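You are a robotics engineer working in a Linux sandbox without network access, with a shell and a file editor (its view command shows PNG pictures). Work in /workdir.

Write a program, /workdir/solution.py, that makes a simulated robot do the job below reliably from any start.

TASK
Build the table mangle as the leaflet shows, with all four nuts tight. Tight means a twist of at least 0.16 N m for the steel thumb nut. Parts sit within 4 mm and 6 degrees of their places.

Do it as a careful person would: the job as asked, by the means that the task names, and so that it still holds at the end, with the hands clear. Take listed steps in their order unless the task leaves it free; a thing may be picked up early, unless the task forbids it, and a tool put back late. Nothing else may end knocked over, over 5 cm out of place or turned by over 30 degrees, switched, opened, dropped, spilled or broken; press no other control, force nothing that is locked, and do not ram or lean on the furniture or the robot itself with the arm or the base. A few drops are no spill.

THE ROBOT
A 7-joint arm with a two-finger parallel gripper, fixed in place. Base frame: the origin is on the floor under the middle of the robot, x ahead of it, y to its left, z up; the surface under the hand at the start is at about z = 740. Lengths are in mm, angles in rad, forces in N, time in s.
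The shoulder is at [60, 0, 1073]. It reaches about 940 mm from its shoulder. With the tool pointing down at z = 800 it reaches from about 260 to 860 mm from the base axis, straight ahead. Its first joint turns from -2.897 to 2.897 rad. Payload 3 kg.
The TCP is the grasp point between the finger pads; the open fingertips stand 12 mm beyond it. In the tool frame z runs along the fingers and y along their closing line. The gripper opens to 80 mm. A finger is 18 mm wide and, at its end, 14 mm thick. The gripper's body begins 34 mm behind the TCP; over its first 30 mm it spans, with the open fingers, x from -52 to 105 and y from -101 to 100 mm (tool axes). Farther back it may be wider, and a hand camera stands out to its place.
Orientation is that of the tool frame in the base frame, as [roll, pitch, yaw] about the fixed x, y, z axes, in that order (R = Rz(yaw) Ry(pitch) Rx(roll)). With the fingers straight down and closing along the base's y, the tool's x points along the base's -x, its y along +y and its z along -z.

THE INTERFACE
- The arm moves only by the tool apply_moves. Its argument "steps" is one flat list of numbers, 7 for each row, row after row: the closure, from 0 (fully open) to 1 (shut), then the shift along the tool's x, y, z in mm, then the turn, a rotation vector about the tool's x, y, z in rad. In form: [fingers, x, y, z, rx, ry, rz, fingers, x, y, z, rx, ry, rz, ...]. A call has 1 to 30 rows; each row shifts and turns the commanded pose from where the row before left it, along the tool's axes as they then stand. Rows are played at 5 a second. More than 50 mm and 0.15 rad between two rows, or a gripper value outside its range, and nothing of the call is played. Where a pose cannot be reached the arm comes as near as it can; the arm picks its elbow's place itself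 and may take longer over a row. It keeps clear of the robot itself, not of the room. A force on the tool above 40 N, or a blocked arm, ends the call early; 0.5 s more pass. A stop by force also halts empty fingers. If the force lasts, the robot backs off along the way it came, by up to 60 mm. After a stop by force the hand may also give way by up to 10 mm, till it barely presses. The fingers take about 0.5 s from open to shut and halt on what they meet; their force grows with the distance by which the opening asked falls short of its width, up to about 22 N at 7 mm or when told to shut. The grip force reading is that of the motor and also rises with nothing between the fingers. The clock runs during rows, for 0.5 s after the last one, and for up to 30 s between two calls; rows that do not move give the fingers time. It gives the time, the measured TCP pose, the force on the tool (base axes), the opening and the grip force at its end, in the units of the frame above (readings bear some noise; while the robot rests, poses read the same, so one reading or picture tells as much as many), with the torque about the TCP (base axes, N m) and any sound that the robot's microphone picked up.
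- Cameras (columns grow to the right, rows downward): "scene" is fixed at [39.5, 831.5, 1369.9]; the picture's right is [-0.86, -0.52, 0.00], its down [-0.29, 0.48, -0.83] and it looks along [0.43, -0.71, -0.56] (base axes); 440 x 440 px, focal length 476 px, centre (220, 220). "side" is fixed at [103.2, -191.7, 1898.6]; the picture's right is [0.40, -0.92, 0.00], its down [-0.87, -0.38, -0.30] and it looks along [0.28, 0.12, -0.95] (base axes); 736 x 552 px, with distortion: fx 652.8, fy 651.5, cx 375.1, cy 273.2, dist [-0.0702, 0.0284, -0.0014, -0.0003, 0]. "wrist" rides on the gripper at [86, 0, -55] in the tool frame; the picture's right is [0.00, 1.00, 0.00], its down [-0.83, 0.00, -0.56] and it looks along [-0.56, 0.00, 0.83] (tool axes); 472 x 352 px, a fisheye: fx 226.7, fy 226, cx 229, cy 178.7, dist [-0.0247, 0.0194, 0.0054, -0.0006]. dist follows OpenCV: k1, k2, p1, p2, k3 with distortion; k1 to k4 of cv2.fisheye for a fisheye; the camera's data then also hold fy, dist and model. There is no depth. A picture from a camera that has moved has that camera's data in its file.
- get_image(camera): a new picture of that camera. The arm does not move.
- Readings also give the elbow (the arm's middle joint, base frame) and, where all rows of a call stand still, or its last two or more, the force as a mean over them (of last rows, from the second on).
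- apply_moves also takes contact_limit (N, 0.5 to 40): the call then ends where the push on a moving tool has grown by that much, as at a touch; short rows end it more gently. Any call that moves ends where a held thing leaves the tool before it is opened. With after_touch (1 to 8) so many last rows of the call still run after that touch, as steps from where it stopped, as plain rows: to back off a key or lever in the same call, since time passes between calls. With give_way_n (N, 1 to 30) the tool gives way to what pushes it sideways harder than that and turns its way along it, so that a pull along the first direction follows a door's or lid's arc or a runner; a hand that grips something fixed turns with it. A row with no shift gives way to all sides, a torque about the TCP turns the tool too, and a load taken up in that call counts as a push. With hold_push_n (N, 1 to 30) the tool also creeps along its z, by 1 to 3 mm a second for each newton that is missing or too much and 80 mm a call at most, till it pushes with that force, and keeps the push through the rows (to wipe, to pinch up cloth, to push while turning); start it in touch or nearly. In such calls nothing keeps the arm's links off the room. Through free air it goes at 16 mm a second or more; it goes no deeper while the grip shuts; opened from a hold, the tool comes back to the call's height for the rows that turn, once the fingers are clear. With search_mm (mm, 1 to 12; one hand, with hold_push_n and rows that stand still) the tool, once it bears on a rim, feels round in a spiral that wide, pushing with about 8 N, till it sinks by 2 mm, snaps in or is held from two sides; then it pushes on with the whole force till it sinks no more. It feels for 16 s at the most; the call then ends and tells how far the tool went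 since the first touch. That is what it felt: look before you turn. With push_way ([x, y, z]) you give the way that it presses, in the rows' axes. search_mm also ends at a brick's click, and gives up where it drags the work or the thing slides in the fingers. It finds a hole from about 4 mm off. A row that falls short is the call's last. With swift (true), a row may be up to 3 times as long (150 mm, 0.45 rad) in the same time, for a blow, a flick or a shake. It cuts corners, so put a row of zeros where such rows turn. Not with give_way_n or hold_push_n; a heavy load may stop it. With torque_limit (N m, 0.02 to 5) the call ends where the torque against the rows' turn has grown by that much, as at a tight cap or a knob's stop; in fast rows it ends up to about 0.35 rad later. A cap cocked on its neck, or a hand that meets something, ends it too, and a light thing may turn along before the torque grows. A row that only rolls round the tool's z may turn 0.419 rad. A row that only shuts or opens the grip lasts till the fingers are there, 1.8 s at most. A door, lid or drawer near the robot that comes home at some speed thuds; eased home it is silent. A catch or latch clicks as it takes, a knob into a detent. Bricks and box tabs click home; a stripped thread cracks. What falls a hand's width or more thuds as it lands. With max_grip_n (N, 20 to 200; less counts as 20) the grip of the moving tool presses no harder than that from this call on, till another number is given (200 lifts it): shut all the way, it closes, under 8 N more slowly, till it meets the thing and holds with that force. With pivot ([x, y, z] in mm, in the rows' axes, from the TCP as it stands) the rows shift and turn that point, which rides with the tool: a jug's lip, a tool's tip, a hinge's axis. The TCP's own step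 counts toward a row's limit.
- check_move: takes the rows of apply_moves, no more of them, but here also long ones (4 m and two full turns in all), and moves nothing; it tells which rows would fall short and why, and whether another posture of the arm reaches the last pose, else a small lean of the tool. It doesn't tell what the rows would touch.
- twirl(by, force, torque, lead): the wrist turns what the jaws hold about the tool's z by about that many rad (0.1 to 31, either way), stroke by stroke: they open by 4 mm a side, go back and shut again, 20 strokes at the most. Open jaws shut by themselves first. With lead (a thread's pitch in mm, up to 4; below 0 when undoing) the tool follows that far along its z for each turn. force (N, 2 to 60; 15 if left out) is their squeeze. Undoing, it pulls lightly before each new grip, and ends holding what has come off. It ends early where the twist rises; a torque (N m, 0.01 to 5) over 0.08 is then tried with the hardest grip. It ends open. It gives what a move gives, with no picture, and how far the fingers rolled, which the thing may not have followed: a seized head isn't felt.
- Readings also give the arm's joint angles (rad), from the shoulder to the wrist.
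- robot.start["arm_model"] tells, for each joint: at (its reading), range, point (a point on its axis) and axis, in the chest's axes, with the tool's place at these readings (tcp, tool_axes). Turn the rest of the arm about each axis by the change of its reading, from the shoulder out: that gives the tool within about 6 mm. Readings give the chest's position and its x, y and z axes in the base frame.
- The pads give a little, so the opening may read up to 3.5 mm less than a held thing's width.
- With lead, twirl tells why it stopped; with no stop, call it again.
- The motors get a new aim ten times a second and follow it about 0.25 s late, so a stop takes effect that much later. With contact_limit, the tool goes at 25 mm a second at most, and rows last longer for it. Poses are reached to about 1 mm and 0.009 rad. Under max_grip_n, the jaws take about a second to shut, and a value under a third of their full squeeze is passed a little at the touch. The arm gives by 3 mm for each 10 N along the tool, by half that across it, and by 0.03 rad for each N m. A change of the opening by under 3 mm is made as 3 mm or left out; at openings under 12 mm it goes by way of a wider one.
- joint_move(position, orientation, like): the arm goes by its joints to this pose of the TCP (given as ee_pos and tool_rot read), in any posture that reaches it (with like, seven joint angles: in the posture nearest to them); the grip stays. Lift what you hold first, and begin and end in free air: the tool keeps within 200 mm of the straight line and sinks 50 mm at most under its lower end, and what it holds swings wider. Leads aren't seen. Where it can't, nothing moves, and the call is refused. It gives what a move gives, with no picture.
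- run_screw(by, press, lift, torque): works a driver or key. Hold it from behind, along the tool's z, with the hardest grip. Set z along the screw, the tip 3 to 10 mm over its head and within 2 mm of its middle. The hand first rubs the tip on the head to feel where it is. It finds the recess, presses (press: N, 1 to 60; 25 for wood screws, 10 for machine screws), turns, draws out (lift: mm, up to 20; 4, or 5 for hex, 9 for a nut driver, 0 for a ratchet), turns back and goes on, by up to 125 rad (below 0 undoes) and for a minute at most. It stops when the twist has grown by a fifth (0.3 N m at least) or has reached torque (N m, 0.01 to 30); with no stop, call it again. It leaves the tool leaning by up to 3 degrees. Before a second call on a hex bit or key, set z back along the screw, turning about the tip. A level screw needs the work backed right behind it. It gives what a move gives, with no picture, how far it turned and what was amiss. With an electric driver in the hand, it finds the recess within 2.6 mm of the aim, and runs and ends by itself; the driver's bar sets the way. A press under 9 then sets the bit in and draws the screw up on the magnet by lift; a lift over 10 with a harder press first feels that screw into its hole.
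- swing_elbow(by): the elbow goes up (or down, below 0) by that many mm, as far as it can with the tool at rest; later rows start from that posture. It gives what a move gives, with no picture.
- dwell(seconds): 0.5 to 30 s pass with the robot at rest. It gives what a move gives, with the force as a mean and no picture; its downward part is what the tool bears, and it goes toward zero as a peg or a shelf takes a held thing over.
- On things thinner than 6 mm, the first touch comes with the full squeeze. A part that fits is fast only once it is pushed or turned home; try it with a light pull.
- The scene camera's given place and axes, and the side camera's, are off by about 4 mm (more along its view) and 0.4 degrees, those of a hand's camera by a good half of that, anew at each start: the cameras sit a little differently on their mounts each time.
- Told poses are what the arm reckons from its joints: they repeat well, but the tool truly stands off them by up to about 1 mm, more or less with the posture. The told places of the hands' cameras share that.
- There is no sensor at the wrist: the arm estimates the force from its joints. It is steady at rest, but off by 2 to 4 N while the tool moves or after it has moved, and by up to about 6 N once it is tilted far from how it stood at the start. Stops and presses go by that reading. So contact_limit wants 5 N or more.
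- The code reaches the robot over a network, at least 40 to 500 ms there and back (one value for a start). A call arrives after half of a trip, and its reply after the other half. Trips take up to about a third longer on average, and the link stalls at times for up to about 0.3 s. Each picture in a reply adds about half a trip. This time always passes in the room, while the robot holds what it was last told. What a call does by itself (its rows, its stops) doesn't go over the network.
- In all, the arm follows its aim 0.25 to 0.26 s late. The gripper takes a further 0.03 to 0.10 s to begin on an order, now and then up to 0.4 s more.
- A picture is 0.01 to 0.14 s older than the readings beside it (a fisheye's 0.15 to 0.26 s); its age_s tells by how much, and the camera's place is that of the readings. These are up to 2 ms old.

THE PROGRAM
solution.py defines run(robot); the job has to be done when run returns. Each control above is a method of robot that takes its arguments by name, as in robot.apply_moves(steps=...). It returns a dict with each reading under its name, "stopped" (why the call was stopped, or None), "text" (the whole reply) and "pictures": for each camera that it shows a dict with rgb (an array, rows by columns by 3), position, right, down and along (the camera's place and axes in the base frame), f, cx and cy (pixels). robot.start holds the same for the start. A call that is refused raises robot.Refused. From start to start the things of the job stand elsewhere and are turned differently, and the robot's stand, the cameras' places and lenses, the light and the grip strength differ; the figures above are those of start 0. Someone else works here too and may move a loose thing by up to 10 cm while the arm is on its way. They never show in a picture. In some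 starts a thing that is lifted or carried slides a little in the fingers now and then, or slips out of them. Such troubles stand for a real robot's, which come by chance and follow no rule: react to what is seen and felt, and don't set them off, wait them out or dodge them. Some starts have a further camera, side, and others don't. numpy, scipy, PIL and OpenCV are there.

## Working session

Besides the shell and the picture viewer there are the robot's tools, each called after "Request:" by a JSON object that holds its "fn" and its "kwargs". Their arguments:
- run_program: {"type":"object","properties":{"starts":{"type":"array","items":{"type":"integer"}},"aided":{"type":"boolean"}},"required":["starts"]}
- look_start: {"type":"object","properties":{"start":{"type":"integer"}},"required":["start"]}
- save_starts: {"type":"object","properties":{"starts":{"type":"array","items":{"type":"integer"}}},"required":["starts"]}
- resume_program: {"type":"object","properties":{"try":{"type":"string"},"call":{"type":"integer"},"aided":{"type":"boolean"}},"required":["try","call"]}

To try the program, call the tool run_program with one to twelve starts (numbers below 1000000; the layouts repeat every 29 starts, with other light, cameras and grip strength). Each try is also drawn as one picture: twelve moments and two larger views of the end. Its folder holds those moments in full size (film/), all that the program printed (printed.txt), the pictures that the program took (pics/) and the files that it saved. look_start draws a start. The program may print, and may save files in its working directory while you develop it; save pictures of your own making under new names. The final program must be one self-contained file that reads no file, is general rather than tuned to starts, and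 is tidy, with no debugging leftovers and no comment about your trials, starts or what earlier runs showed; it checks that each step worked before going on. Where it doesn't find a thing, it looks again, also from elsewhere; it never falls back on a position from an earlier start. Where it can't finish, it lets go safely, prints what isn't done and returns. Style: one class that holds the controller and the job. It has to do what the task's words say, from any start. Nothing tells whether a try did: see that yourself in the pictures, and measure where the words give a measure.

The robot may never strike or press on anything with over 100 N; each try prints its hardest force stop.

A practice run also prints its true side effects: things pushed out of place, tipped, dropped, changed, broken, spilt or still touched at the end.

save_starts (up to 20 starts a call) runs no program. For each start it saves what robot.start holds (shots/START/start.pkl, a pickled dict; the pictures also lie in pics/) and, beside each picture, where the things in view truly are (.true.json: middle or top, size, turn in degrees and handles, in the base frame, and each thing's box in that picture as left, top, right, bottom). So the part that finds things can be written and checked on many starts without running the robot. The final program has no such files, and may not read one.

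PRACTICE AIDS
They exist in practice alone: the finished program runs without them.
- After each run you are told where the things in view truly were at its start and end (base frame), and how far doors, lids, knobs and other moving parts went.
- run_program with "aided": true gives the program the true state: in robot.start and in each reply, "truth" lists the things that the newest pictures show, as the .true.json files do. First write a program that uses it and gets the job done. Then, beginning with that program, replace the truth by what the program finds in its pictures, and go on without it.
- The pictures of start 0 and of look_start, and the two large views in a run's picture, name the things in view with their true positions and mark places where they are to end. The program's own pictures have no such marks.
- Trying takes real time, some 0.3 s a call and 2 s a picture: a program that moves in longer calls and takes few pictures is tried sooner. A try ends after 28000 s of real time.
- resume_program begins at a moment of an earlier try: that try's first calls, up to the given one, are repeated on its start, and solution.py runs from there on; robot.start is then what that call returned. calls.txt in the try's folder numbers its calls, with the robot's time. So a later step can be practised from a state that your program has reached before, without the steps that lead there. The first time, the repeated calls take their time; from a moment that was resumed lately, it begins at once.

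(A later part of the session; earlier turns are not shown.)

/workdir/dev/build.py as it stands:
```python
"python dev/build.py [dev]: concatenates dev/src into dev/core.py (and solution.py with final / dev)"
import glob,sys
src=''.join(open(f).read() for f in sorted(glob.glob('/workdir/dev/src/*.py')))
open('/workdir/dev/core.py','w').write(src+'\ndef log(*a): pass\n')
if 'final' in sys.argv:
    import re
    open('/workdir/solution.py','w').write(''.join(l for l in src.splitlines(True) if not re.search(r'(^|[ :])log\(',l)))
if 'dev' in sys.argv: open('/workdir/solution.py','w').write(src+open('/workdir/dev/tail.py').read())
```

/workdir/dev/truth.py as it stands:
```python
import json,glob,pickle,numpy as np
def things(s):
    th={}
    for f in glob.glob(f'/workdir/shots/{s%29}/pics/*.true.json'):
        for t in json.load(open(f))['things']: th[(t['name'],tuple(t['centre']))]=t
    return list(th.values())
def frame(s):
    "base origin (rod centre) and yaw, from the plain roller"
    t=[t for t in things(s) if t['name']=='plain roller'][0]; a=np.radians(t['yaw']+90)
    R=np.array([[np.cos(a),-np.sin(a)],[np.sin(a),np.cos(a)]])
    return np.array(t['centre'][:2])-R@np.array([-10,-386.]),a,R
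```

```bash
cd /workdir; head -c 29000 dev/src/g_job.py
```

```text
# ---------------------------------------------------------------- the job

def is_at(T, place):
    return T is not None and (np.array(gap_between(T, place)) < (3, 4 * DEG)).all()


class Setback(Exception):
    """Something went wrong that a fresh look and another try may mend."""


class MangleBuilder:
    def __init__(self, robot):
        self.robot = robot
        self.bias = np.zeros(3)  # of the tool's told place against the camera's
        self.read(robot.start)
        self.aim = self.tool
        self.closure = max(0.0, 1 - self.opening / 80)
        self.mount = np.eye(4)
        self.base = None
        self.fixed = []  # fixtures, and parts that are built in
        self.loose = []
        self.held = None  # its pose is in the tool's frame
        self.lost = []  # places where something went missing
        self.outline = None  # the stretch of table that the kit was laid out on
        self.left = list(STEPS)

    # ------------------------------------------------------------ moving

    def read(self, reply):
        self.reply = reply
        self.tool = pose(reply["ee_pos"] - self.bias, Rotation.from_euler("xyz", reply["tool_rot"]).as_matrix())
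        self.opening, self.joints = reply["gripper_width"], np.array(reply["joint angles"])

    def rows(self, poses):
        steps = [inv(last) @ T for last, T in zip([self.aim] + poses, poses)]
        return [float(value) for step in steps for value in (self.closure, *step[:3, 3], *rotvec(step[:3, :3]))]

    def play(self, poses, **options):
        """Moves through the poses. Returns False where a touch ends the move; any other stop is a setback."""
        for i in range(0, len(poses), 30):
            start, chunk = self.aim, poses[i:i + 30]
            self.read(self.robot.apply_moves(steps=self.rows(chunk), **options))
            stop = self.reply["stopped"] or next((key for key in self.reply if key.startswith("out of reach")), None)
            log('play', len(chunk), options, stop, self.tool[:3, 3], (self.tool[:3,3]-chunk[-1][:3,3]), self.opening, self.reply['wrist_force'], *[l for l in self.reply['text'].split('\n') if 'heard' in l])
            if stop and "row's line" in stop:
                self.aim = min(line(start, chunk[-1], 0.1), key=lambda T: gap_between(T, self.tool)[0])
                return False
            if stop:
                self.aim = self.tool
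                if "left the tool" in stop:
                    self.lose_hold()
                raise Setback(stop)
            self.aim = chunk[-1]
        return True

    def trim(self):
        """In free air, half of what the arm misses its aim by is taken to be lasting."""
        self.aim = between(self.aim, self.tool, 0.5)

    def go(self, goal, pace, limit=None):
        """Moves straight to a pose, `pace` mm a row. With a limit it returns False at a touch of that force."""
        return self.play(line(self.aim, goal, pace, 0.05) + [goal], **({"contact_limit": limit} if limit else {}))

    def settle(self, goal):
        """Takes the tool to a pose close by and trims off what it misses that pose by."""
        for _ in range(3):
            self.go(goal, 8)
            self.trim()
            distance, angle = gap_between(self.tool, goal)
            if distance < 0.7 and angle < 0.007:
                break

    def open_to(self, opening, **options):
        closure = float(np.clip(1 - opening / 80, 0, 1))
        if abs(closure - self.closure) > 0.01:
            self.closure = closure
            self.play([self.aim] * 3, **options)

    def obstacles(self, but=None):
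        return solids_of([thing for thing in self.fixed + self.loose if thing is not but])

    def mover(self):
        solids = [hand(round(self.opening))]
        return joined(solids + [solids_of([self.held])] if self.held else solids)

    def travel(self, goal):
        """Goes to a pose round all known things. Returns False, short of it, where there is no way."""
        if not self.held and abs(self.joints[2]) > 0.7:
            self.unwind()
        return self.follow_route(goal) or not self.held and self.unwind() and self.follow_route(goal)

    def unwind(self):
        """The elbow creeps sideways from move to move. High over the table, this sets the arm back in one plane."""
        bearing = to_polar(self.aim)[0]
        home = from_polar((bearing, 470, 1060, np.pi, 0, 0))[0]
        if np.abs(self.joints[[2, 4]]).max() < 0.25 or not self.follow_route(home):
            return False
        self.read(self.robot.joint_move(position=self.reply["ee_pos"], orientation=self.reply["tool_rot"],
                                        like=[float(bearing), -0.2, 0, 2.35, 0, 1.0, 0]))
        log('unwound', self.joints, self.tool[:3, 3] - home[:3, 3], self.reply['stopped'])
        self.aim = self.tool
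        return True

    def follow_route(self, goal):
        route = plan_route(self.aim, goal, self.mover(), self.obstacles(), self.held is not None)
        if route is None:
            log('no route')
            return False
        poses = paced(self.aim, route, 28 if self.held else 42) + [goal] * 2
        for i in range(0, len(poses), 30):
            if "would fall short" in self.robot.check_move(steps=self.rows(poses[i:i + 30])):
                log('would fall short')
                return False
            self.play(poses[i:i + 30])
        self.trim()
        return True

    def withdraw(self):
        """Lifts the hand straight up till it has room."""
        poses = np.array([shifted(self.aim, Z * by) for by in np.arange(10, 150, 5.0)])
        room = np.where(spare_reach(poses) > 0, room_at(poses, self.mover(), self.obstacles()), -99)
        self.go(poses[np.argmax(np.minimum(room, 16))], 10)

    # ------------------------------------------------------------ seeing

    def look(self):
        picture = self.robot.get_image(camera="wrist")["pictures"]["wrist"]
        tool = camera_pose(picture) @ inv(LENS)
        drift = (self.tool - tool)[:3, 3]
        self.bias, self.tool, self.aim = self.bias + drift, shifted(self.tool, -drift), shifted(self.aim, -drift)
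        view = make_view(picture, solids_at(joined([fingers(round(self.opening)), PALM]), tool))
        view.tool, view.pose = tool, view.told @ self.mount
        return view if self.base is None else sort_colours(view, self.base)

    def look_at(self, point, distance, spin=np.pi):
        """A list of one view of the point, or an empty one where the hand cannot get to see it."""
        self.open_to(80)
        for T in vantages(point, distance, self.obstacles(), spin)[:5]:
            if self.travel(T):
                return [self.look()]
        return []

    def over_base(self, x, y, z, direction, lean=(0, 0)):
        return self.base @ pose((x, y, z), rot(np.multiply((*lean, 0), DEG)) @ pointing_down(direction * DEG))

    def locate_base(self):
        """Finds the base, and from views all round it how the hand's camera sits on its mount."""
        views = [make_view(picture) for name, picture in self.robot.start["pictures"].items() if name in ("scene", "wrist")]
        self.fixed = [Record(kind="base", pose=pose((2000, 0, 0)))]
        for bearing in (None, 0, 0.7, -0.7, 1.4, -1.4):
            if bearing is not None and self.travel(from_polar((bearing, 480, 1075, np.pi, 0, 0))[0]):
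                views.append(self.look())
            self.base = find_base(views)
            if self.base is not None and self.calibrate():
                return
        raise Setback("the base was not found")

    def calibrate(self):
        self.fixed = [Record(kind="base", pose=self.base)]
        if not self.travel(self.over_base(-20, 0, 300, 180)):
            return False
        first = self.look()
        self.base = find_base([first])
        result = self.base is not None and fit(SHAPES["base"], self.base, [first], (8, 8, 0, 0, 0, 0.03), search=10)
        log('base', result)
        if not result or result.score < 0.35:
            return False
        self.base = self.fixed[0].pose = result.pose
        views = []
        for direction, lean in ((180, (0, 18)), (180, (0, -15)), (180, (18, 0)), (180, (-18, 0)), (110, (0, 0)), (180, (0, 0)),
                                (230, (0, 0)), (280, (0, 0)), (330, (0, 0))):
            T = self.over_base(-10, 0, 205, direction, lean)
            if spare_reach(T)[0] > 10 and self.travel(T):
                views.append(self.look())
        result = fit(SHAPES["base"], self.base, views, (3, 3, 0.5, 0, 0, 0.01), search=6, mount=self.mount)
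        log('calibrated', len(views), result.score, result.pose[:3, 3], heading(result.pose) / DEG, result.mount[:3, 3], rotvec(result.mount[:3, :3]) / DEG)
        if result.score < 0.45:
            return False
        self.base, self.mount = result.pose, result.mount
        self.fixed = [Record(kind="base", pose=self.base)]
        first.pose = first.told @ self.mount
        leaflet = find_leaflet([sort_colours(view, self.base) for view in [first] + views], self.base)
        log('leaflet', leaflet and (leaflet.score, (inv(self.base) @ leaflet.pose)[:3, 3]))
        if leaflet:
            self.fixed.append(Record(kind="leaflet", pose=leaflet.pose))
        return True

    def missing(self, kind):
        return sum(seat.kind == kind for seat in self.left) - sum(thing.kind == kind for thing in self.loose + [self.held] if thing)

    def take_stock(self, views, tumbled=False):
        """Forgets loose parts that the views show to be gone, and adds those that they show anew."""
        for thing in list(self.loose):
            shape, others = SHAPES[thing.kind], [other for other in self.fixed + self.loose if other is not thing]
            near = [view for view in views if np.linalg.norm(view.pose[:3, 3] - thing.pose[:3, 3]) < 380]
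            match, sighted = outline_match(shape, thing.pose[None], near, [evidence(view, shape.colour, others) for view in near])
            if sighted[0] > 0.5 and match[0] < -0.3 and refine(thing.kind, thing.pose, near, others).score < 0.6:
                log('gone', thing.kind, match, sighted)
                self.forget(thing)
        for kind in SHAPES:
            while self.missing(kind) > 0:
                found = [find_part(kind, views, self.fixed + self.loose, aslant) for aslant in (False, True)[:1 + tumbled]]
                best = max(filter(None, found), key=lambda result: result.merit - 0.1 * result.tumbled, default=None)
                if best is None:
                    break
                log('found', kind, '%.2f' % best.merit, best.tumbled, best.pose[:3, 3], best.pose[2, :3])
                self.add_loose(kind, best.pose, best.tumbled)

    def add_loose(self, kind, T, tumbled=False):
        self.loose.append(Record(kind=kind, pose=righted(SHAPES[kind], T), tumbled=tumbled, tried=[], checked=False))
        if kind == "crank roller" and not tumbled and abs(T[2, 3] - TABLE - RACK_HEIGHT) < 4:
            self.fixed = [thing for thing in self.fixed if thing.kind != "rack"] + [Record(kind="rack", pose=self.loose[-1].pose)]

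    def forget(self, thing):
        self.loose = [other for other in self.loose if other is not thing]
        self.lost.append(thing.pose[:3, 3])

    def survey(self, kinds, enough):
        """Looks the table over, from up to three sides, till `enough` holds for what is missing of each kind."""
        for spin, distance in ((180, 320), (300, 270), (90, 270)):
            if all(enough(kind) for kind in kinds):
                return
            views = []
            for x, y in ((-150, 160), (-150, 460), (90, 460), (90, 160), (90, -160), (90, -460), (-150, -460), (-150, -160)):
                views += self.look_at(moved(self.base, (x, y, 0)), distance, spin * DEG)
            self.take_stock(views)

    def take_inventory(self):
        self.survey(SHAPES, lambda kind: not self.missing(kind))
        points = np.concatenate([moved(thing.pose, SHAPES[thing.kind].hull) for thing in self.fixed[:1] + self.loose])
        self.outline = ConvexHull(points[:, :2]).equations

    def search(self, kind):
        """Looks for missing parts of this kind: where things went missing, then all over the table."""
        while self.lost and self.missing(kind):
            point, views = self.lost.pop() * (1, 1, 0) + TABLE * Z, []
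            for spin in (180, 270, 90, 360):
                views += self.look_at(point, 260, spin * DEG)
                if len(views) > 1 and self.missing(kind):
                    self.take_stock(views, tumbled=True)
                if not self.missing(kind):
                    break
        self.survey([kind], lambda kind: any(thing.kind == kind for thing in self.loose))

    # ------------------------------------------------------------ taking and laying down

    def grips(self, thing, choices):
        """The usable ones of a loose part's grips, less those that have failed."""
        grips = usable_grips(choices(SHAPES[thing.kind], thing.pose), self.obstacles(thing))
        return [grip for grip in grips if all(np.dot(gap_between(grip.tool, T), (1, 40)) > 4 for T in thing.tried)]

    def take(self, thing, grip):
        """Comes in over a loose part, looks at it again, grips it and lifts it."""
        shape = SHAPES[thing.kind]
        log('TAKE', thing.kind, (inv(self.base) @ thing.pose)[:3, 3], 'w', grip.width, grip.opening, 'lean %.0f' % np.degrees(np.arccos(min(1, -grip.tool[2, 2]))), 'cost %.1f' % grip.cost)
        thing.tried.append(grip.tool)
        self.open_to(grip.opening)
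        if not self.travel(backed(grip.tool, HOVER)):
            raise Setback(f"no way to the {thing.kind}")
        view = self.look()
        self.take_stock([view])
        others = [other for other in self.fixed + self.loose if other is not thing]
        result = refine(thing.kind, thing.pose, [view], others, thing.tumbled)
        log('hover', '%.2f %.2f' % (result.merit, result.score), result.pose[:3, 3] - thing.pose[:3, 3])
        if result.merit < REAL - 0.1 or all(other is not thing for other in self.loose):
            self.forget(thing)
            raise Setback(f"the {thing.kind} is not where it was")
        tool = result.pose @ inv(thing.pose) @ grip.tool
        thing.pose = result.pose
        room, spare = approach_room(tool[None], grip.opening, solids_of(others))
        if room[0] < 1 or spare[0] < 0:
            raise Setback(f"no room round the {thing.kind}")
        self.settle(backed(tool, 38))
        if not self.go(backed(tool, 5), 4, 12):
            raise Setback(f"the fingers met something at the {thing.kind}")
        self.go(tool, 1.5, 10)
        self.open_to(0, max_grip_n=20 if thing.kind == "red buffer" else 200)
        if not -0.3 * grip.width < self.opening - grip.width < 2:
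            self.open_to(grip.opening)
            raise Setback(f"the grip missed the {thing.kind}")
        in_hand = inv(self.tool) @ thing.pose
        in_hand[:3, 3] -= Y * (in_hand[1, 3] - (inv(tool) @ thing.pose)[1, 3])
        self.loose = [other for other in self.loose if other is not thing]
        self.held = Record(kind=thing.kind, pose=in_hand, width=self.opening, opening=grip.opening)
        self.go(backed(tool, 30), 8)
        self.check_hold()

    def lose_hold(self):
        if self.held:
            self.held = None
            self.lost.append(self.tool[:3, 3])

    def check_hold(self):
        if self.held is None or abs(self.opening - self.held.width) > 4:
            self.lose_hold()
            raise Setback("the part slipped out")

    def measure_hold(self, view):
        """Finds from a view how the held part sits in the fingers. It may have slid, most likely downward."""
        self.check_hold()
        shape, start = SHAPES[self.held.kind], view.tool @ self.held.pose
        large = shape.form != "collar"  # one view does not tell how far off a small part is
        turn = 0.015 if shape.half[0] > 50 else 0.03 * large
        still, slid = (np.array((large * scale, 0.6, scale, 0.004, turn * scale, 0.004)) for scale in (0.7, 4))
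        best = fit(shape, start, [view], still, view.tool[:3, :3])
        log('  hold %.2f n%d' % (best.score, best.count), (inv(view.tool) @ best.pose)[:3, 3] - self.held.pose[:3, 3], rotvec((inv(view.tool) @ best.pose)[:3, :3] @ self.held.pose[:3, :3].T) / DEG)
        deepest = FINGERTIP - 2.5 + shape.half[2] * (shape.form != "roller")
        for drop in np.arange(0, max(deepest - self.held.pose[2, 3], 1), 7):
            result = fit(shape, shifted(start, -Z * drop), [view], slid, view.tool[:3, :3], search=16)
            log('  slid %.2f n%d' % (result.score, result.count), (inv(view.tool) @ result.pose)[:3, 3] - self.held.pose[:3, 3], rotvec((inv(view.tool) @ result.pose)[:3, :3] @ self.held.pose[:3, :3].T) / DEG)
            if result.score > best.score + 0.05 and (inv(view.tool) @ result.pose)[2, 3] < deepest:
                best = result
            if best.score > 0.55:
                break
        if best.score < 0.25:
            raise Setback(f"the {self.held.kind} sits badly in the fingers")
        self.held.pose = inv(view.tool) @ best.pose

    def solids_before(self, kind):
        """All that will stand on the table when the last part of this kind is due."""
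        last = max(i for i, seat in enumerate(STEPS) if seat.kind == kind)
        return solids_of(self.fixed + [Record(kind=seat.kind, pose=self.base @ seat.pose) for seat in STEPS[:last]])

    def places(self, kind, in_hand, opening, near, most_turns, but=None):
        """Poses in which a held part can be laid down on a free stretch of table, the nearest first."""
        shape, obstacles = SHAPES[kind], self.obstacles(but)
        spots = moved(self.base, list(itertools.product(range(-210, 240, 20), range(-540, 560, 20), [0])))[:, :2]
        spots = spots[np.argsort(np.linalg.norm(spots - near[:2], axis=1))]
        later = joined([obstacles, self.solids_before(kind)])
        for lay in ways_to_lay(shape, in_hand)[:2]:
            if lay.turns <= most_turns:
                yield from free_places(shape, lay, in_hand, opening, spots, self.outline, obstacles, later)

    def lay_aside(self):
        """Lays the held part down where it is easy to take up again."""
        kind, shape = self.held.kind, SHAPES[self.held.kind]
        for T in itertools.islice(self.places(kind, self.held.pose, self.held.opening, self.tool[:3, 3], 2), 0, 12, 2):
            tool = T @ inv(self.held.pose)
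            if self.travel(shifted(tool, Z * 25)):
                break
        else:
            raise Setback(f"no place to lay the {kind}")
        log('LAY', kind, (inv(self.base) @ T)[:3, 3], T[2, :3])
        self.settle(shifted(tool, Z * 12))
        self.go(tool, 1.5, 10)
        self.check_hold()
        self.let_go()
        if abs(T[2, 2]) > 0.995:
            self.add_loose(kind, pose((*T[:2, 3], 0), rot(Z * heading(T))) @ shape.rests[-(shape.form == "roller")])
        else:
            self.lost.append(T[:3, 3])
        self.go(backed(tool, HOVER), 10)

    def let_go(self, gap=None):
        opening = self.held.opening if gap is None else 2 * SHAPES[self.held.kind].half[1] + 2 * gap
        self.held = None
        self.open_to(opening)

    def move_aside(self, thing):
        """Moves a loose part to a better place, or turns it nearer upright. Returns False if no grip serves."""
        shape = SHAPES[thing.kind]
        turns = max(0, turns_to_upright(shape, thing.pose) - 1)
        options = [(grip, ways_to_lay(shape, inv(grip.tool) @ thing.pose)) for grip in self.grips(thing, other_grips)]
        options = sorted(((grip.cost + lays[0].cost, grip) for grip, lays in options if lays and lays[0].turns <= turns), key=lambda o: o[0])
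        for _, grip in options[:4]:
            if next(self.places(thing.kind, inv(grip.tool) @ thing.pose, grip.opening, thing.pose[:3, 3], turns, thing), None) is not None:
                self.take(thing, grip)
                self.lay_aside()
                return True
        return False

    def clear_the_way(self):
        """Moves loose parts away from the base if the growing mangle would shut them in."""
        for thing in [thing for thing in self.loose if not thing.checked]:
            shape, later = SHAPES[thing.kind], self.solids_before(thing.kind)
            thing.checked = (bool(usable_grips(building_grips(shape, thing.pose), later, 5))
                             or any(grip.cost < 7 for grip in usable_grips(other_grips(shape, thing.pose), later, 5)))
            if not thing.checked and any(other is thing for other in self.loose):
                log('CLEAR', thing.kind)
                self.move_aside(thing)

    def in_the_way(self, thing):
        """The loose parts that hinder that grip on a part which the fewest of them hinder."""
        shape, others = SHAPES[thing.kind], [other for other in self.loose if other is not thing]
        grips = usable_grips(building_grips(shape, thing.pose) + other_grips(shape, thing.pose), solids_of(self.fixed))
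        hindering = [[other for other in others if approach_room(grip.tool[None], grip.opening, solids_of([other]))[0][0] < 3]
                     for grip in grips[:12]]
        return min(filter(None, hindering), key=len, default=[])

    def fetch(self, kind):
        """Takes up a part of this kind with a grip that is fit for building."""
        for _ in range(6):
            if self.missing(kind):
                self.search(kind)
            things = [thing for thing in self.loose if thing.kind == kind]
            if not things:
                raise Setback(f"no {kind} was found")
            options = [(thing, grip) for thing in things for grip in self.grips(thing, building_grips)[:1]]
            if options:
                return self.take(*min(options, key=lambda option: option[1].cost))
            if not (any(self.move_aside(thing) for thing in things)
                    or any(self.move_aside(other) for thing in things for other in self.in_the_way(thing))):
                break
        for thing in things:
            self.forget(thing)
        raise Setback(f"the {kind} cannot be taken up")

    # ------------------------------------------------------------ building

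    def aim_at(self, seat, height):
        """Brings the held part this high over its seat and looks. Returns the tool's pose for the part on its seat."""
        shape = SHAPES[self.held.kind]
        self.held.pose = righted(shape, self.held.pose, -Z)
        place = inv(self.base) @ seat_for(shape, self.base @ seat.pose, self.held.pose)
        goal = shifted(self.base @ place @ inv(self.held.pose), Z * height)
        if gap_between(self.aim, goal)[0] > 15 and not self.travel(goal):
            raise Setback(f"no way to the base with the {seat.kind}")
        view = self.look()
        self.measure_hold(view)
        others = solids_of(self.fixed[1:] + [Record(kind=seat.kind, pose=view.tool @ self.held.pose)])
        result = fit(SHAPES["base"], self.base, [view], (0.7, 0.7, 0.3, 0, 0, 0.002), others=others)
        log('  base %.2f n%d' % (result.score, result.count), (result.pose @ place)[:3, 3] - (self.base @ place)[:3, 3])
        return (result.pose if result.score > 0.4 else self.base) @ place @ inv(self.held.pose)

    def let_go_height(self, goal):
        """How far over the goal the hand has to stop, lest its opened fingers touch the mangle."""
        heights = np.arange(0, 40, 1.0)
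        opening = round(2 * SHAPES[self.held.kind].half[1] + 7)
        room = clearance(fingers(opening), [shifted(goal, Z * height) for height in heights], solids_of(self.fixed))
        return heights[room < 0.5].max(initial=-1) + 1

    def held_bottom(self):
        """The height of the held part's underside over the table."""
        return (self.tool @ self.held.pose)[2, 3] - SHAPES[self.held.kind].half[2] - TABLE

    def feel_past(self, edge):
        """Feels round in a spiral till the held part sinks past an edge at this height. Returns whether it did."""
        self.read(self.robot.apply_moves(steps=self.rows([self.aim] * 3), hold_push_n=8, search_mm=4))
        log('  feel', self.reply['stopped'], self.tool[:3, 3] - self.aim[:3, 3], self.reply.get('the tool went since the first touch'))
        self.aim = self.tool
        self.check_hold()
        return self.held_bottom() < edge - 4

    def thread(self, seat):
        """Brings the held part down over the tips of its rods. Returns the tool's pose for the part on its seat."""
        entry = ROD_TOP - seat.pose[2, 3] + SHAPES[seat.kind].half[2]
        for _ in range(3):
            goal = self.aim_at(seat, entry + 18)
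            self.settle(shifted(goal, Z * (entry + 3)))
            if self.go(shifted(goal, Z * (entry - 6)), 1, 8):
                return goal
            self.check_hold()
            if self.feel_past(ROD_TOP):
                return pose((*self.tool[:2, 3], goal[2, 3]), goal[:3, :3])
            self.go(shifted(goal, Z * (entry + 18)), 4)
        raise Setback(f"the {seat.kind} does not go on its rods")

    def put_on_rods(self, seat):
        goal = self.thread(seat)
        height = max(self.let_go_height(goal), TABLE + ROD_TOP - ROD_ROOM - goal[2, 3])
        log('  let go at', height)
        if not self.go(shifted(goal, Z * height), 2.5, 12) and self.held_bottom() > ROD_LEDGE - 4 and self.feel_past(ROD_LEDGE):
            self.go(pose((*self.tool[:2, 3], goal[2, 3] + height), goal[:3, :3]), 2.5, 12)
        self.check_hold()
        self.let_go(3.5)

    def lay_in(self, seat):
        """Lowers the pan or a roller between the rods."""
        entry = ROD_TOP + 18 - seat.pose[2, 3] + SHAPES[seat.kind].half[2]
        goal = self.aim_at(seat, entry)
        self.settle(shifted(goal, Z * entry))
        if not self.go(shifted(goal, Z * 33), 3, 12):
            raise Setback(f"the {seat.kind} met something above its seat")
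        for _ in range(3):
            goal = self.aim_at(seat, 33)
            height = self.let_go_height(goal)
            self.settle(shifted(goal, Z * 30))
            self.go(shifted(goal, Z * height), 1.5, 10)
            log('  laid at', height, self.tool[:3, 3] - goal[:3, 3])
            if self.tool[2, 3] - goal[2, 3] < height + (3 if seat.kind == "drip pan" else 7):
                self.check_hold()
                return self.let_go(3.5)
            self.go(shifted(goal, Z * 33), 4)
        raise Setback(f"the {seat.kind} does not sink into its seat")

    def screw_on(self, seat):
        goal = self.thread(seat)
        self.go(shifted(goal, Z * (THREAD_LENGTH - 1)), 0.7, 8)
        self.check_hold()
        self.held = None
        self.tighten()
        log('  nut height', self.tool[2, 3] - goal[2, 3])

    def tighten(self):
        """Turns the nut between the fingers down till it is tight."""
        for torque in NUT_TORQUES:
            self.read(self.robot.twirl(by=22, force=15, torque=torque, lead=NUT_PITCH))
            log('twirl', self.reply['stopped'], self.tool[:3, 3], self.opening, [l for l in self.reply['text'].split('\n') if 'rolled' in l or 'heard' in l])
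            self.aim, self.closure = self.tool, 1 - self.opening / 80
            if "torque asked for" in (self.reply["stopped"] or ""):
                return
        raise Setback("the nut does not come tight")

    def hook_on(self, seat):
        """Hooks the board on its pegs aslant, as the roller leaves no room for a finger behind it."""
        goal = self.aim_at(seat, 125)
        pivot = self.base @ pose((PEG_X, 0, PEG_TOP))
        board = inv(pivot) @ shifted(goal @ self.held.pose, Z * (PEG_TOP - seat.pose[2, 3] + SHAPES[seat.kind].half[2]))

        def aslant(angle, sunk, back=0):
            return backed(pivot @ pose((0, 0, -sunk), rot(-Y * angle * DEG)) @ board @ inv(self.held.pose), back)

        if not self.travel(aslant(24, 0, 50)):
            raise Setback("no way to the pegs")
        self.measure_hold(self.look())
        self.go(aslant(24, 0, 10), 4, 12)
        self.settle(aslant(24, 0, 8))
        way = [aslant(*step) for step in ((24, -2), (24, 0), (23, 1.5), (22, 3), (20, 4), (18, 5))]
        self.play(paced(self.aim, way, 1, 0.02), contact_limit=12)
        self.check_hold()
        self.let_go(2)
        self.go(backed(self.aim, 50), 4)

    # ------------------------------------------------------------ checking

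    def inspect(self, seat):
        """Looks at a seat, from up to three sides. Returns the pose of the part on it or above it, or None."""
        shape, place = SHAPES[seat.kind], self.base @ seat.pose
        x, y, z = seat.pose[:3, 3]
        others, views, found = solids_of(self.fixed[:-1]), [], None
        free = shape.form in ("pan", "roller")
        spread = (1 + free, 1 + 2 * free, 3, 0.03 * (shape.half[0] > 50), 0.03 + 0.1 * (shape.form == "board"), 0.015 * free)
        rises = np.arange(0, 25 if shape.half[0] > 50 else ROD_TOP - z + shape.half[2] + 5, 6)
        starts = [place @ pose((slip, 0, rise)) 
```

```bash
cd /workdir; tail -c +28500 dev/src/g_job.py; cat dev/lg.sh; cat dev/dbg.py
```

```text
e it, or None."""
        shape, place = SHAPES[seat.kind], self.base @ seat.pose
        x, y, z = seat.pose[:3, 3]
        others, views, found = solids_of(self.fixed[:-1]), [], None
        free = shape.form in ("pan", "roller")
        spread = (1 + free, 1 + 2 * free, 3, 0.03 * (shape.half[0] > 50), 0.03 + 0.1 * (shape.form == "board"), 0.015 * free)
        rises = np.arange(0, 25 if shape.half[0] > 50 else ROD_TOP - z + shape.half[2] + 5, 6)
        starts = [place @ pose((slip, 0, rise)) for rise in rises for slip in (0, -4, 4, -8, 8, -13, 13)[:1 + 6 * free]]
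        self.open_to(80)
        for stand in ((min(x, 0) - 55, 0.4 * y, 235, 180), (x, y + 50, 235, 90), (x, y - 50, 235, 270)):
            if self.travel(self.over_base(*stand)):
                views.append(self.look())
                fits = [fit(shape, start, views, spread, self.base[:3, :3], others) for start in starts]
                best = max(fits, key=lambda result: result.score + 0.05 * (result is fits[0]))
                log('  seat %.2f first %.2f rest %.2f' % (best.score, fits[0].score, max(f.score for f in fits[2:])), 'n%d' % best.count, (inv(self.base) @ best.pose)[:3, 3] - seat.pose[:3, 3], '%.1f deg' % (gap_between(best.pose, place)[1] / DEG), 'match %.1f' % outline_match(shape, best.pose[None], views, [evidence(view, shape.colour, self.fixed[:-1]) for view in views])[0][0])
                found = best.pose if best.score > 0.45 else None
                if is_at(found, place):
                    break
        return found

    def come_down(self, point, opening, limit):
        """Lowers the empty hand, between the rods if need be, to a point of the base's frame or to a touch."""
        self.open_to(opening)
        above = self.over_base(*point[:2], max(point[2], ROD_TOP) + 30, 180)
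        if not self.travel(above):
            raise Setback("no way to the mangle")
        self.settle(above)
        return self.go(self.over_base(*point, 180), 2.5, limit)

    def press_down(self, seat):
        """Nudges a part that has caught on its rods or pegs down to its seat."""
        shape = SHAPES[seat.kind]
        self.come_down(seat.pose[:3, 3] + (-9 * (shape.form == "board"), 0, shape.half[2] + FINGERTIP), 13, 15)
        self.withdraw()

    def tighten_at(self, T):
        """Grips the nut at T and turns it tight."""
        if not self.come_down(moved(inv(self.base), T[:3, 3]) + SHAPES["thumb nut"].grip + Z, 36, 10):
            raise Setback("the fingers met something at a nut")
        self.tighten()
        self.withdraw()

    def confirm(self, seat):
        """Makes sure that the part that was last let go is on its seat, or else counts it as loose again."""
        shape, place = SHAPES[seat.kind], self.base @ seat.pose
        self.fixed.append(Record(kind=seat.kind, pose=place))
        self.withdraw()
        for _ in range(4):
            T = self.inspect(seat)
            if is_at(T, place):
                return
            if T is None or shape.form in ("pan", "roller"):
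                break
            if seat.kind == "thumb nut":
                self.tighten_at(T)
            else:
                self.press_down(seat)
        self.fixed.pop()
        if T is None:
            self.lost.append(place[:3, 3])
        else:
            self.add_loose(seat.kind, shifted(T, Z * max(0, place[2, 3] - T[2, 3])), True)
        raise Setback(f"the {seat.kind} is not on its seat")

    # ------------------------------------------------------------ the whole job

    def build(self, seat):
        self.clear_the_way()
        self.fetch(seat.kind)
        ways = {"pan": self.lay_in, "roller": self.lay_in, "board": self.hook_on}
        install = self.screw_on if seat.kind == "thumb nut" else ways.get(SHAPES[seat.kind].form, self.put_on_rods)
        try:
            install(seat)
        except Setback:  # a part that slips out right over its seat may well have come to rest on it
            log('setback in install')
            if self.held or np.linalg.norm((self.tool - self.base @ seat.pose)[:2, 3]) > 65:
                raise
        self.confirm(seat)
        self.left.pop(0)

    def recover(self):
        """Backs off, and lays down what the hand still holds."""
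        self.withdraw()
        if self.held:
            self.lay_aside()

    def persist(self, action, *details):
        """Does an action, and after a setback tries it again, several times."""
        for attempt in range(10):
            try:
                if attempt:
                    self.recover()
                return action(*details)
            except (Setback, self.robot.Refused) as setback:
                log('SETBACK', setback)
                trouble = setback
        raise Setback(trouble)

    def run(self):
        try:
            self.persist(self.locate_base)
            self.persist(self.take_inventory)
            for seat in STEPS:
                log('STEP', len(STEPS) - len(self.left), seat.kind, 'clock', self.reply['clock'])
                if seat.kind == "feed board":  # each nut may have eased its neighbour
                    for nut in [thing for thing in self.fixed if thing.kind == "thumb nut"]:
                        self.persist(self.tighten_at, nut.pose)
                self.persist(self.build, seat)
            log('Done')
        except Setback as setback:
            print(f"Gave up: {setback}.")
            print("Not built in:", ", ".join(seat.kind for seat in self.left))
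        with suppress(Setback, self.robot.Refused):
            self.recover()
            self.travel(self.over_base(-120, 0, 300, 180))


def run(robot):
    MangleBuilder(robot).run()
#!/bin/bash
# lg.sh run from to [all]: log lines between two call numbers
awk -v a=${2:-0} -v b=${3:-99999} '{n=substr($1,2)+0} ($1~/^\[/&&n>=a&&n<=b)||$1~/^(Gave|Not|Trace|File|[A-Za-z]*Error)/' runs/$1/log.txt | { if [ -z "$4" ]; then grep -v "play [0-9]* {[^}]*} None [^h]*$"; else cat; fi; } | sed -e "s/stopped in row/row/; s/the force on the tool changed by as much as was asked; the commanded pose now lies on the row's line, as far along as the tool got/TOUCH/; s/; the commanded pose is now the measured one//; s/(the readings are from after the stop)//; s/{'contact_limit': \([0-9]*\)}/L\1/; s/  */ /g; s/\[ /[/g" | cut -c1-170
import sys,pickle,glob,json,time; sys.path.insert(0,'/workdir/dev')
import os; os.system('python /workdir/dev/build.py')
from core import *
import core
from mont import mont
np.set_printoptions(suppress=True, precision=2, linewidth=180)
NOM=pose((86,0,-55),np.array([[0,1,0],[-.8266,0,-.5628],[-.5628,0,.8266]]).T)
def hand_of(tool,w): return solids_at(joined([fingers(round(w)),PALM]),tool)
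def wview(pic,w=80):
    v=make_view(pic); v.tool=v.told@inv(NOM); v.hand=hand_of(v.tool,w); return v
def draw(view,items,k=3,crop=None,others=None):
    im=cv2.resize(np.clip(view.rgb,0,255).astype(np.uint8)[...,::-1],None,fx=k,fy=k,interpolation=cv2.INTER_CUBIC); allp=[]
    for shape,T in items:
        s=visible_edges(shape,T,view,others)
        if not len(s.points): continue
        off,st=nearest_edges(s,1.5); allp.append(s.pixels)
        for p,o,g in zip(s.pixels,off,st):
            cv2.circle(im,tuple(np.rint(((p+.5)*k-.5)*8).astype(int)),8,(0,255,0) if g>.3 and abs(o)<.8 else (255,0,255),-1,cv2.LINE_AA,3)
    if crop and allp:
        c=(np.concatenate(allp).min(0)+np.concatenate(allp).max(0))/2; x,y=np.clip(c-crop/2,0,np.array(view.rgb.shape[1::-1])-crop).astype(int)*k
        im=im[y:y+crop*k,x:x+crop*k]
    return im
def tpose(t):
    n=t['name']; yaw=t['yaw']+(0 if n in('drip pan','feed board') else 90)
    T=pose(t['centre'],rot(Z*yaw*DEG))
    return T@pose((-22,0,0)) if n=='crank roller' else T
def six(T): return np.r_[T[:3,3],rotvec(T[:3,:3])/DEG]
import truth as TR
def load(run):
    "views (with truth) of a recorded run"
    log=pickle.load(open(run+'/rec.pkl','rb')); V=[]; w=80
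    for name,kw,r in log:
        w=r.get('gripper_width',w)
        if name=='get_image' and kw['camera']=='wrist':
            v=wview(r['pictures']['wrist'],w); v.truth=r.get('truth'); V.append(v)
    return log,V
def true_base(s):
    o,a,R=TR.frame(s); return pose((*o,740),rot(Z*a))
def dims(make,p0,items,iters=3,prior=1.0):
    "items: list of (views, T, spread, others); joint linear solve for dims with per-item pose free"
    p=np.array(p0,float)
    for it in range(iters):
        sh=make(p); alts=[make(p+0.02*e) for e in np.eye(len(p))]; H=np.eye(len(p))/prior**2; g=(p0-p)/prior**2; sc=[]
        for item in items:
            views,T,spread,others=item
            r=fit(sh,T,views,spread,others=others); T=item[1]=r.pose; sc.append(r.score); Js=[];Ks=[];os_=[];ws=[]
            for v in views:
                s=visible_edges(sh,T,v,others)
                if len(s.points)<5: continue
                off,st=nearest_edges(s,2.0); J=[]
                for a in alts:
                    q=visible_edges(a,T,v,others)
                    i=np.linalg.norm(s.points[:,None]-q.points,axis=2).argmin(1); d=((q.pixels[i]-s.pixels)*s.normal).sum(1)/0.02
                    J.append(np.where(np.abs(d)<8,d,0))
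                K=[((project(v,moved(pose(T[:3,3]+e[:3],rot(e[3:])@T[:3,:3]),s.points))-s.pixels)*s.normal).sum(1)/0.01 for e in np.diag(spread)*0.01]
                Js.append(np.array(J).T); Ks.append(np.array(K).T); os_.append(off); ws.append(s.weight*st/(1+(off/1.0)**2)**2)
            if not Js: continue
            J,K,o,w=map(np.concatenate,(Js,Ks,os_,ws)); A=np.linalg.inv(K.T*w@K+np.eye(6)); B=J.T*w@K
            H+=J.T*w@J-B@A@B.T; g+=J.T@(w*o)-B@A@(K.T@(w*o))
        p=p+np.linalg.solve(H,g); print(p,'score %.3f'%np.mean(sc))
    return p
def calibrated():
    "all survey runs, calibrated: list of (start, views, base pose, log)"
    out=[]
    for r in sorted(glob.glob('/workdir/runs/016*'))+['/workdir/runs/015_start201']:
        s=int(r.split('start')[1]); log,V=load(r); B=true_base(s)
        f=fit(SHAPES['base'],B,[v for v in V[:16] if np.linalg.norm(v.tool[:2,3]-B[:2,3])<140],(3,3,.5,0,0,.01),search=6,mount=np.eye(4))
        for v in V: v.pose=v.told@f.mount
        out.append((s,V,f.pose,log))
    return out
def paint(v):
    im=np.zeros(v.rgb.shape,np.uint8); im[v.open]=(255,0,255)
    for n,c in [('table',(140,120,100)),('paper',(255,255,255)),('cream',(150,220,240)),('black',(50,50,50)),('yellow',(0,160,255)),('green',(0,130,0)),('blue',(255,60,0)),('red',(0,0,255))]: im[v.colours[n]]=c
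    return im
def bgr(v): return np.clip(v.rgb,0,255).astype(np.uint8)[...,::-1].copy()
_REC={}
def rec(run):
    if run not in _REC: _REC[run]=pickle.load(open('/workdir/runs/%s/rec.pkl'%run,'rb'))
    return _REC[run]
def at(run,call,colours=True):
    "the view of a recorded get_image call and the job's state then"
    name,kw,r=rec(run)[call]; assert name=='get_image',name
    st=Record(**pickle.loads(r['state'])); pic=r['pictures']['wrist']; tool=camera_pose(pic)@inv(LENS)
    v=make_view(pic,solids_at(joined([fingers(round(st.opening)),PALM]),tool)); v.tool,v.pose=tool,v.told@st.mount; v.truth=r.get('truth')
    if colours and st.base is not None: sort_colours(v,st.base)
    return v,st
def after(run,call):
    "the state at the next picture"
    L=rec(run); return Record(**pickle.loads(next(r for n,k,r in L[call+1:] if n=='get_image')['state']))
```

```bash
cd /workdir; ls runs | tail -20; wc -l runs/022_start312/log.txt runs/022_start309/log.txt; tail -60 runs/022_start312/log.txt | cut -c1-260
```

```text
019_start6
020_start0
020_start13
020_start15
020_start27
020_start3
020_start6
021_start0
022_start300
022_start301
022_start303
022_start306
022_start308
022_start309
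022_start310
022_start311
022_start312
022_start314
022_start315
022_start318
  709 runs/022_start312/log.txt
  463 runs/022_start309/log.txt
 1172 total
[690] play 3 {} None [270.3 223.8 918.7] [0.  0.1 0.1] 40.0 [-0.3, -0.2, 0.5]
[692] play 14 {} None [235.8 210.6 813.7] [-0.2  0.2 -0.2] 40.0 [-0.4, 0.5, 0.4]
[693] hover 0.63 0.52 [0.9 2.1 0. ]
[693] SETBACK the thumb nut is not where it was
[694] play 2 {} None [236.3 209.9 823.7] [ 0.6 -0.5  0.1] 40.0 [0.6, -1.3, -0.9]
[695] play 3 {} None [236.3 210.  823.7] [ 0.6 -0.4  0.1] 80.0 [0.7, -1.2, -0.9]
[697] play 5 {} None [250.5 221.7 922.5] [ 0.5 -0.4  0.3] 80.0 [-0.7, 0.0, -0.4]
[700] play 15 {} None [271.3 223.9 918.7] [0.5 0.5 0.4] 80.0 [-0.6, -0.6, 0.3]
[701] found thumb nut 1.00 False [228.4 196.8 748.3] [0. 0. 1.]
[701] TAKE thumb nut [-243.4  -73.6    8.3] w 25.7 40 lean 15 cost 3.2
[702] play 3 {} None [271.2 223.9 918.8] [0.2 0.3 0.1] 40.0 [-0.6, -0.6, 0.3]
[704] play 13 {} None [234.3 211.6 814. ] [-0.4  0.6 -0.2] 40.0 [-0.3, -0.2, -0.3]
[705] hover 0.61 0.53 [0.4 2.  0. ]
[705] SETBACK the thumb nut is not where it was
[706] play 2 {} None [234.3 211.  824.2] [-0.2 -0.1  0.4] 40.0 [-0.5, -1.1, -0.9]
[707] play 3 {} None [234.2 211.  824.1] [-0.3 -0.1  0.3] 80.0 [-0.3, -1.0, -0.7]
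[709] play 5 {} None [249.9 221.6 922.1] [-0.  -0.5 -0.1] 80.0 [-0.3, -0.3, 0.1]
[712] play 15 {} None [270.9 223.5 919. ] [-0.   0.1  0.7] 80.0 [-0.1, -0.6, -0.4]
[713] found thumb nut 1.01 False [228.3 196.8 748.2] [0. 0. 1.]
[713] TAKE thumb nut [-243.5  -73.5    8.2] w 25.7 40 lean 15 cost 3.2
[714] play 3 {} None [271.  223.3 919.1] [-0.1  0.1  0.3] 40.0 [0.0, -0.6, -0.3]
[716] play 15 {} None [ 383.7  341.6 1060.1] [0.8 0.1 0.1] 40.0 [1.0, -0.9, -1.2]
[717] unwound [ 0.8 -0.2  0.   2.3  0.   1.  -0. ] [0.7 0.2 0.2] None
[719] play 10 {} None [234.4 210.8 814.1] [-0.  -0.2  0.1] 40.0 [0.9, -0.5, -0.6]
[720] hover 0.57 0.53 [0.8 2.3 0. ]
[720] SETBACK the thumb nut is not where it was
[721] play 2 {} None [234.2 210.9 823.8] [-0.2 -0.  -0.3] 40.0 [0.4, 0.3, -0.5]
[722] play 3 {} None [234.2 210.9 823.8] [-0.2 -0.  -0.3] 80.0 [0.1, 0.3, -0.4]
[724] play 5 {} None [250.1 221.9 921.9] [ 0.2 -0.1 -0.4] 80.0 [-1.2, 0.1, -0.1]
[727] play 15 {} None [270.9 223.1 918.2] [ 0.1 -0.2 -0.1] 80.0 [0.4, -0.3, -0.5]
[728] found thumb nut 0.99 False [228.5 197.  748. ] [0. 0. 1.]
[728] TAKE thumb nut [-243.3  -73.5    8. ] w 25.7 40 lean 15 cost 3.2
[729] play 3 {} None [270.5 223.1 918.3] [ 0.  -0.1 -0.1] 40.0 [0.6, -0.1, -0.7]
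[731] play 12 {} None [233.9 211.5 813.2] [ 0.4 -0.2 -0.7] 40.0 [-0.4, -0.2, 0.7]
[732] hover 0.54 0.50 [0.4 1.9 0. ]
[732] SETBACK the thumb nut is not where it was
[733] play 2 {} None [233.5 211.5 824.1] [-0.3  0.1  0.6] 40.0 [0.1, -0.3, -0.7]
[734] play 3 {} None [233.5 211.5 824. ] [-0.3  0.1  0.5] 80.0 [0.3, -0.3, -0.6]
[736] play 5 {} None [250.1 222.  922.7] [ 0.1 -0.2  0.5] 80.0 [-0.4, 0.8, -0.4]
[739] play 15 {} None [271.2 224.3 918.1] [ 0.2  0.8 -0.2] 80.0 [-1.1, -0.3, -0.2]
[740] found thumb nut 0.98 False [228.3 196.8 748.2] [0. 0. 1.]
[740] TAKE thumb nut [-243.5  -73.5    8.2] w 25.7 40 lean 15 cost 3.2
[741] play 3 {} None [271.  224.1 918.4] [ 0.   0.4 -0.1] 40.0 [-0.9, 0.0, -0.2]
[743] play 12 {} None [232.4 212.  814.1] [-0.1  0.2  0. ] 40.0 [0.3, -0.1, 0.0]
[744] hover 0.56 0.50 [1.3 2.  0. ]
[744] SETBACK the thumb nut is not where it was
[745] play 2 {} None [232.1 211.8 824.4] [-0.3  0.1  0.4] 40.0 [0.0, -0.6, -0.6]
[746] play 3 {} None [232.1 211.8 824.4] [-0.3  0.1  0.4] 80.0 [0.0, -0.6, -0.4]
[748] play 6 {} None [249.8 221.6 922.4] [-0.1 -0.5  0.1] 80.0 [-0.6, -0.6, -0.8]
[751] play 15 {} None [270.3 224.2 919.1] [-0.5  0.9  0.8] 80.0 [-0.2, -1.2, -0.3]
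[752] found thumb nut 0.97 False [228.  196.8 748.1] [0. 0. 1.]
[752] TAKE thumb nut [-243.7  -73.3    8.1] w 25.7 40 lean 15 cost 3.2
[753] play 3 {} None [270.1 224.  919.2] [-0.3  0.4  0.4] 40.0 [-0.2, -1.0, -0.3]
[755] play 12 {} None [232.5 211.5 813.3] [ 0.5 -0.3 -0.7] 40.0 [0.1, -0.7, -0.1]
[756] hover 0.58 0.53 [ 1.4  2.4 -0. ]
[756] SETBACK the thumb nut is not where it was
Gave up: the thumb nut is not where it was.
Not built in: thumb nut, feed board
[757] play 2 {} None [233.  211.8 824. ] [0.5 0.  0.4] 40.0 [0.3, -0.2, -1.0]
[759] play 9 {} None [ 264.1  336.1 1040.8] [0.2 0.  0.8] 40.0 [0.3, -0.2, -1.2]
```

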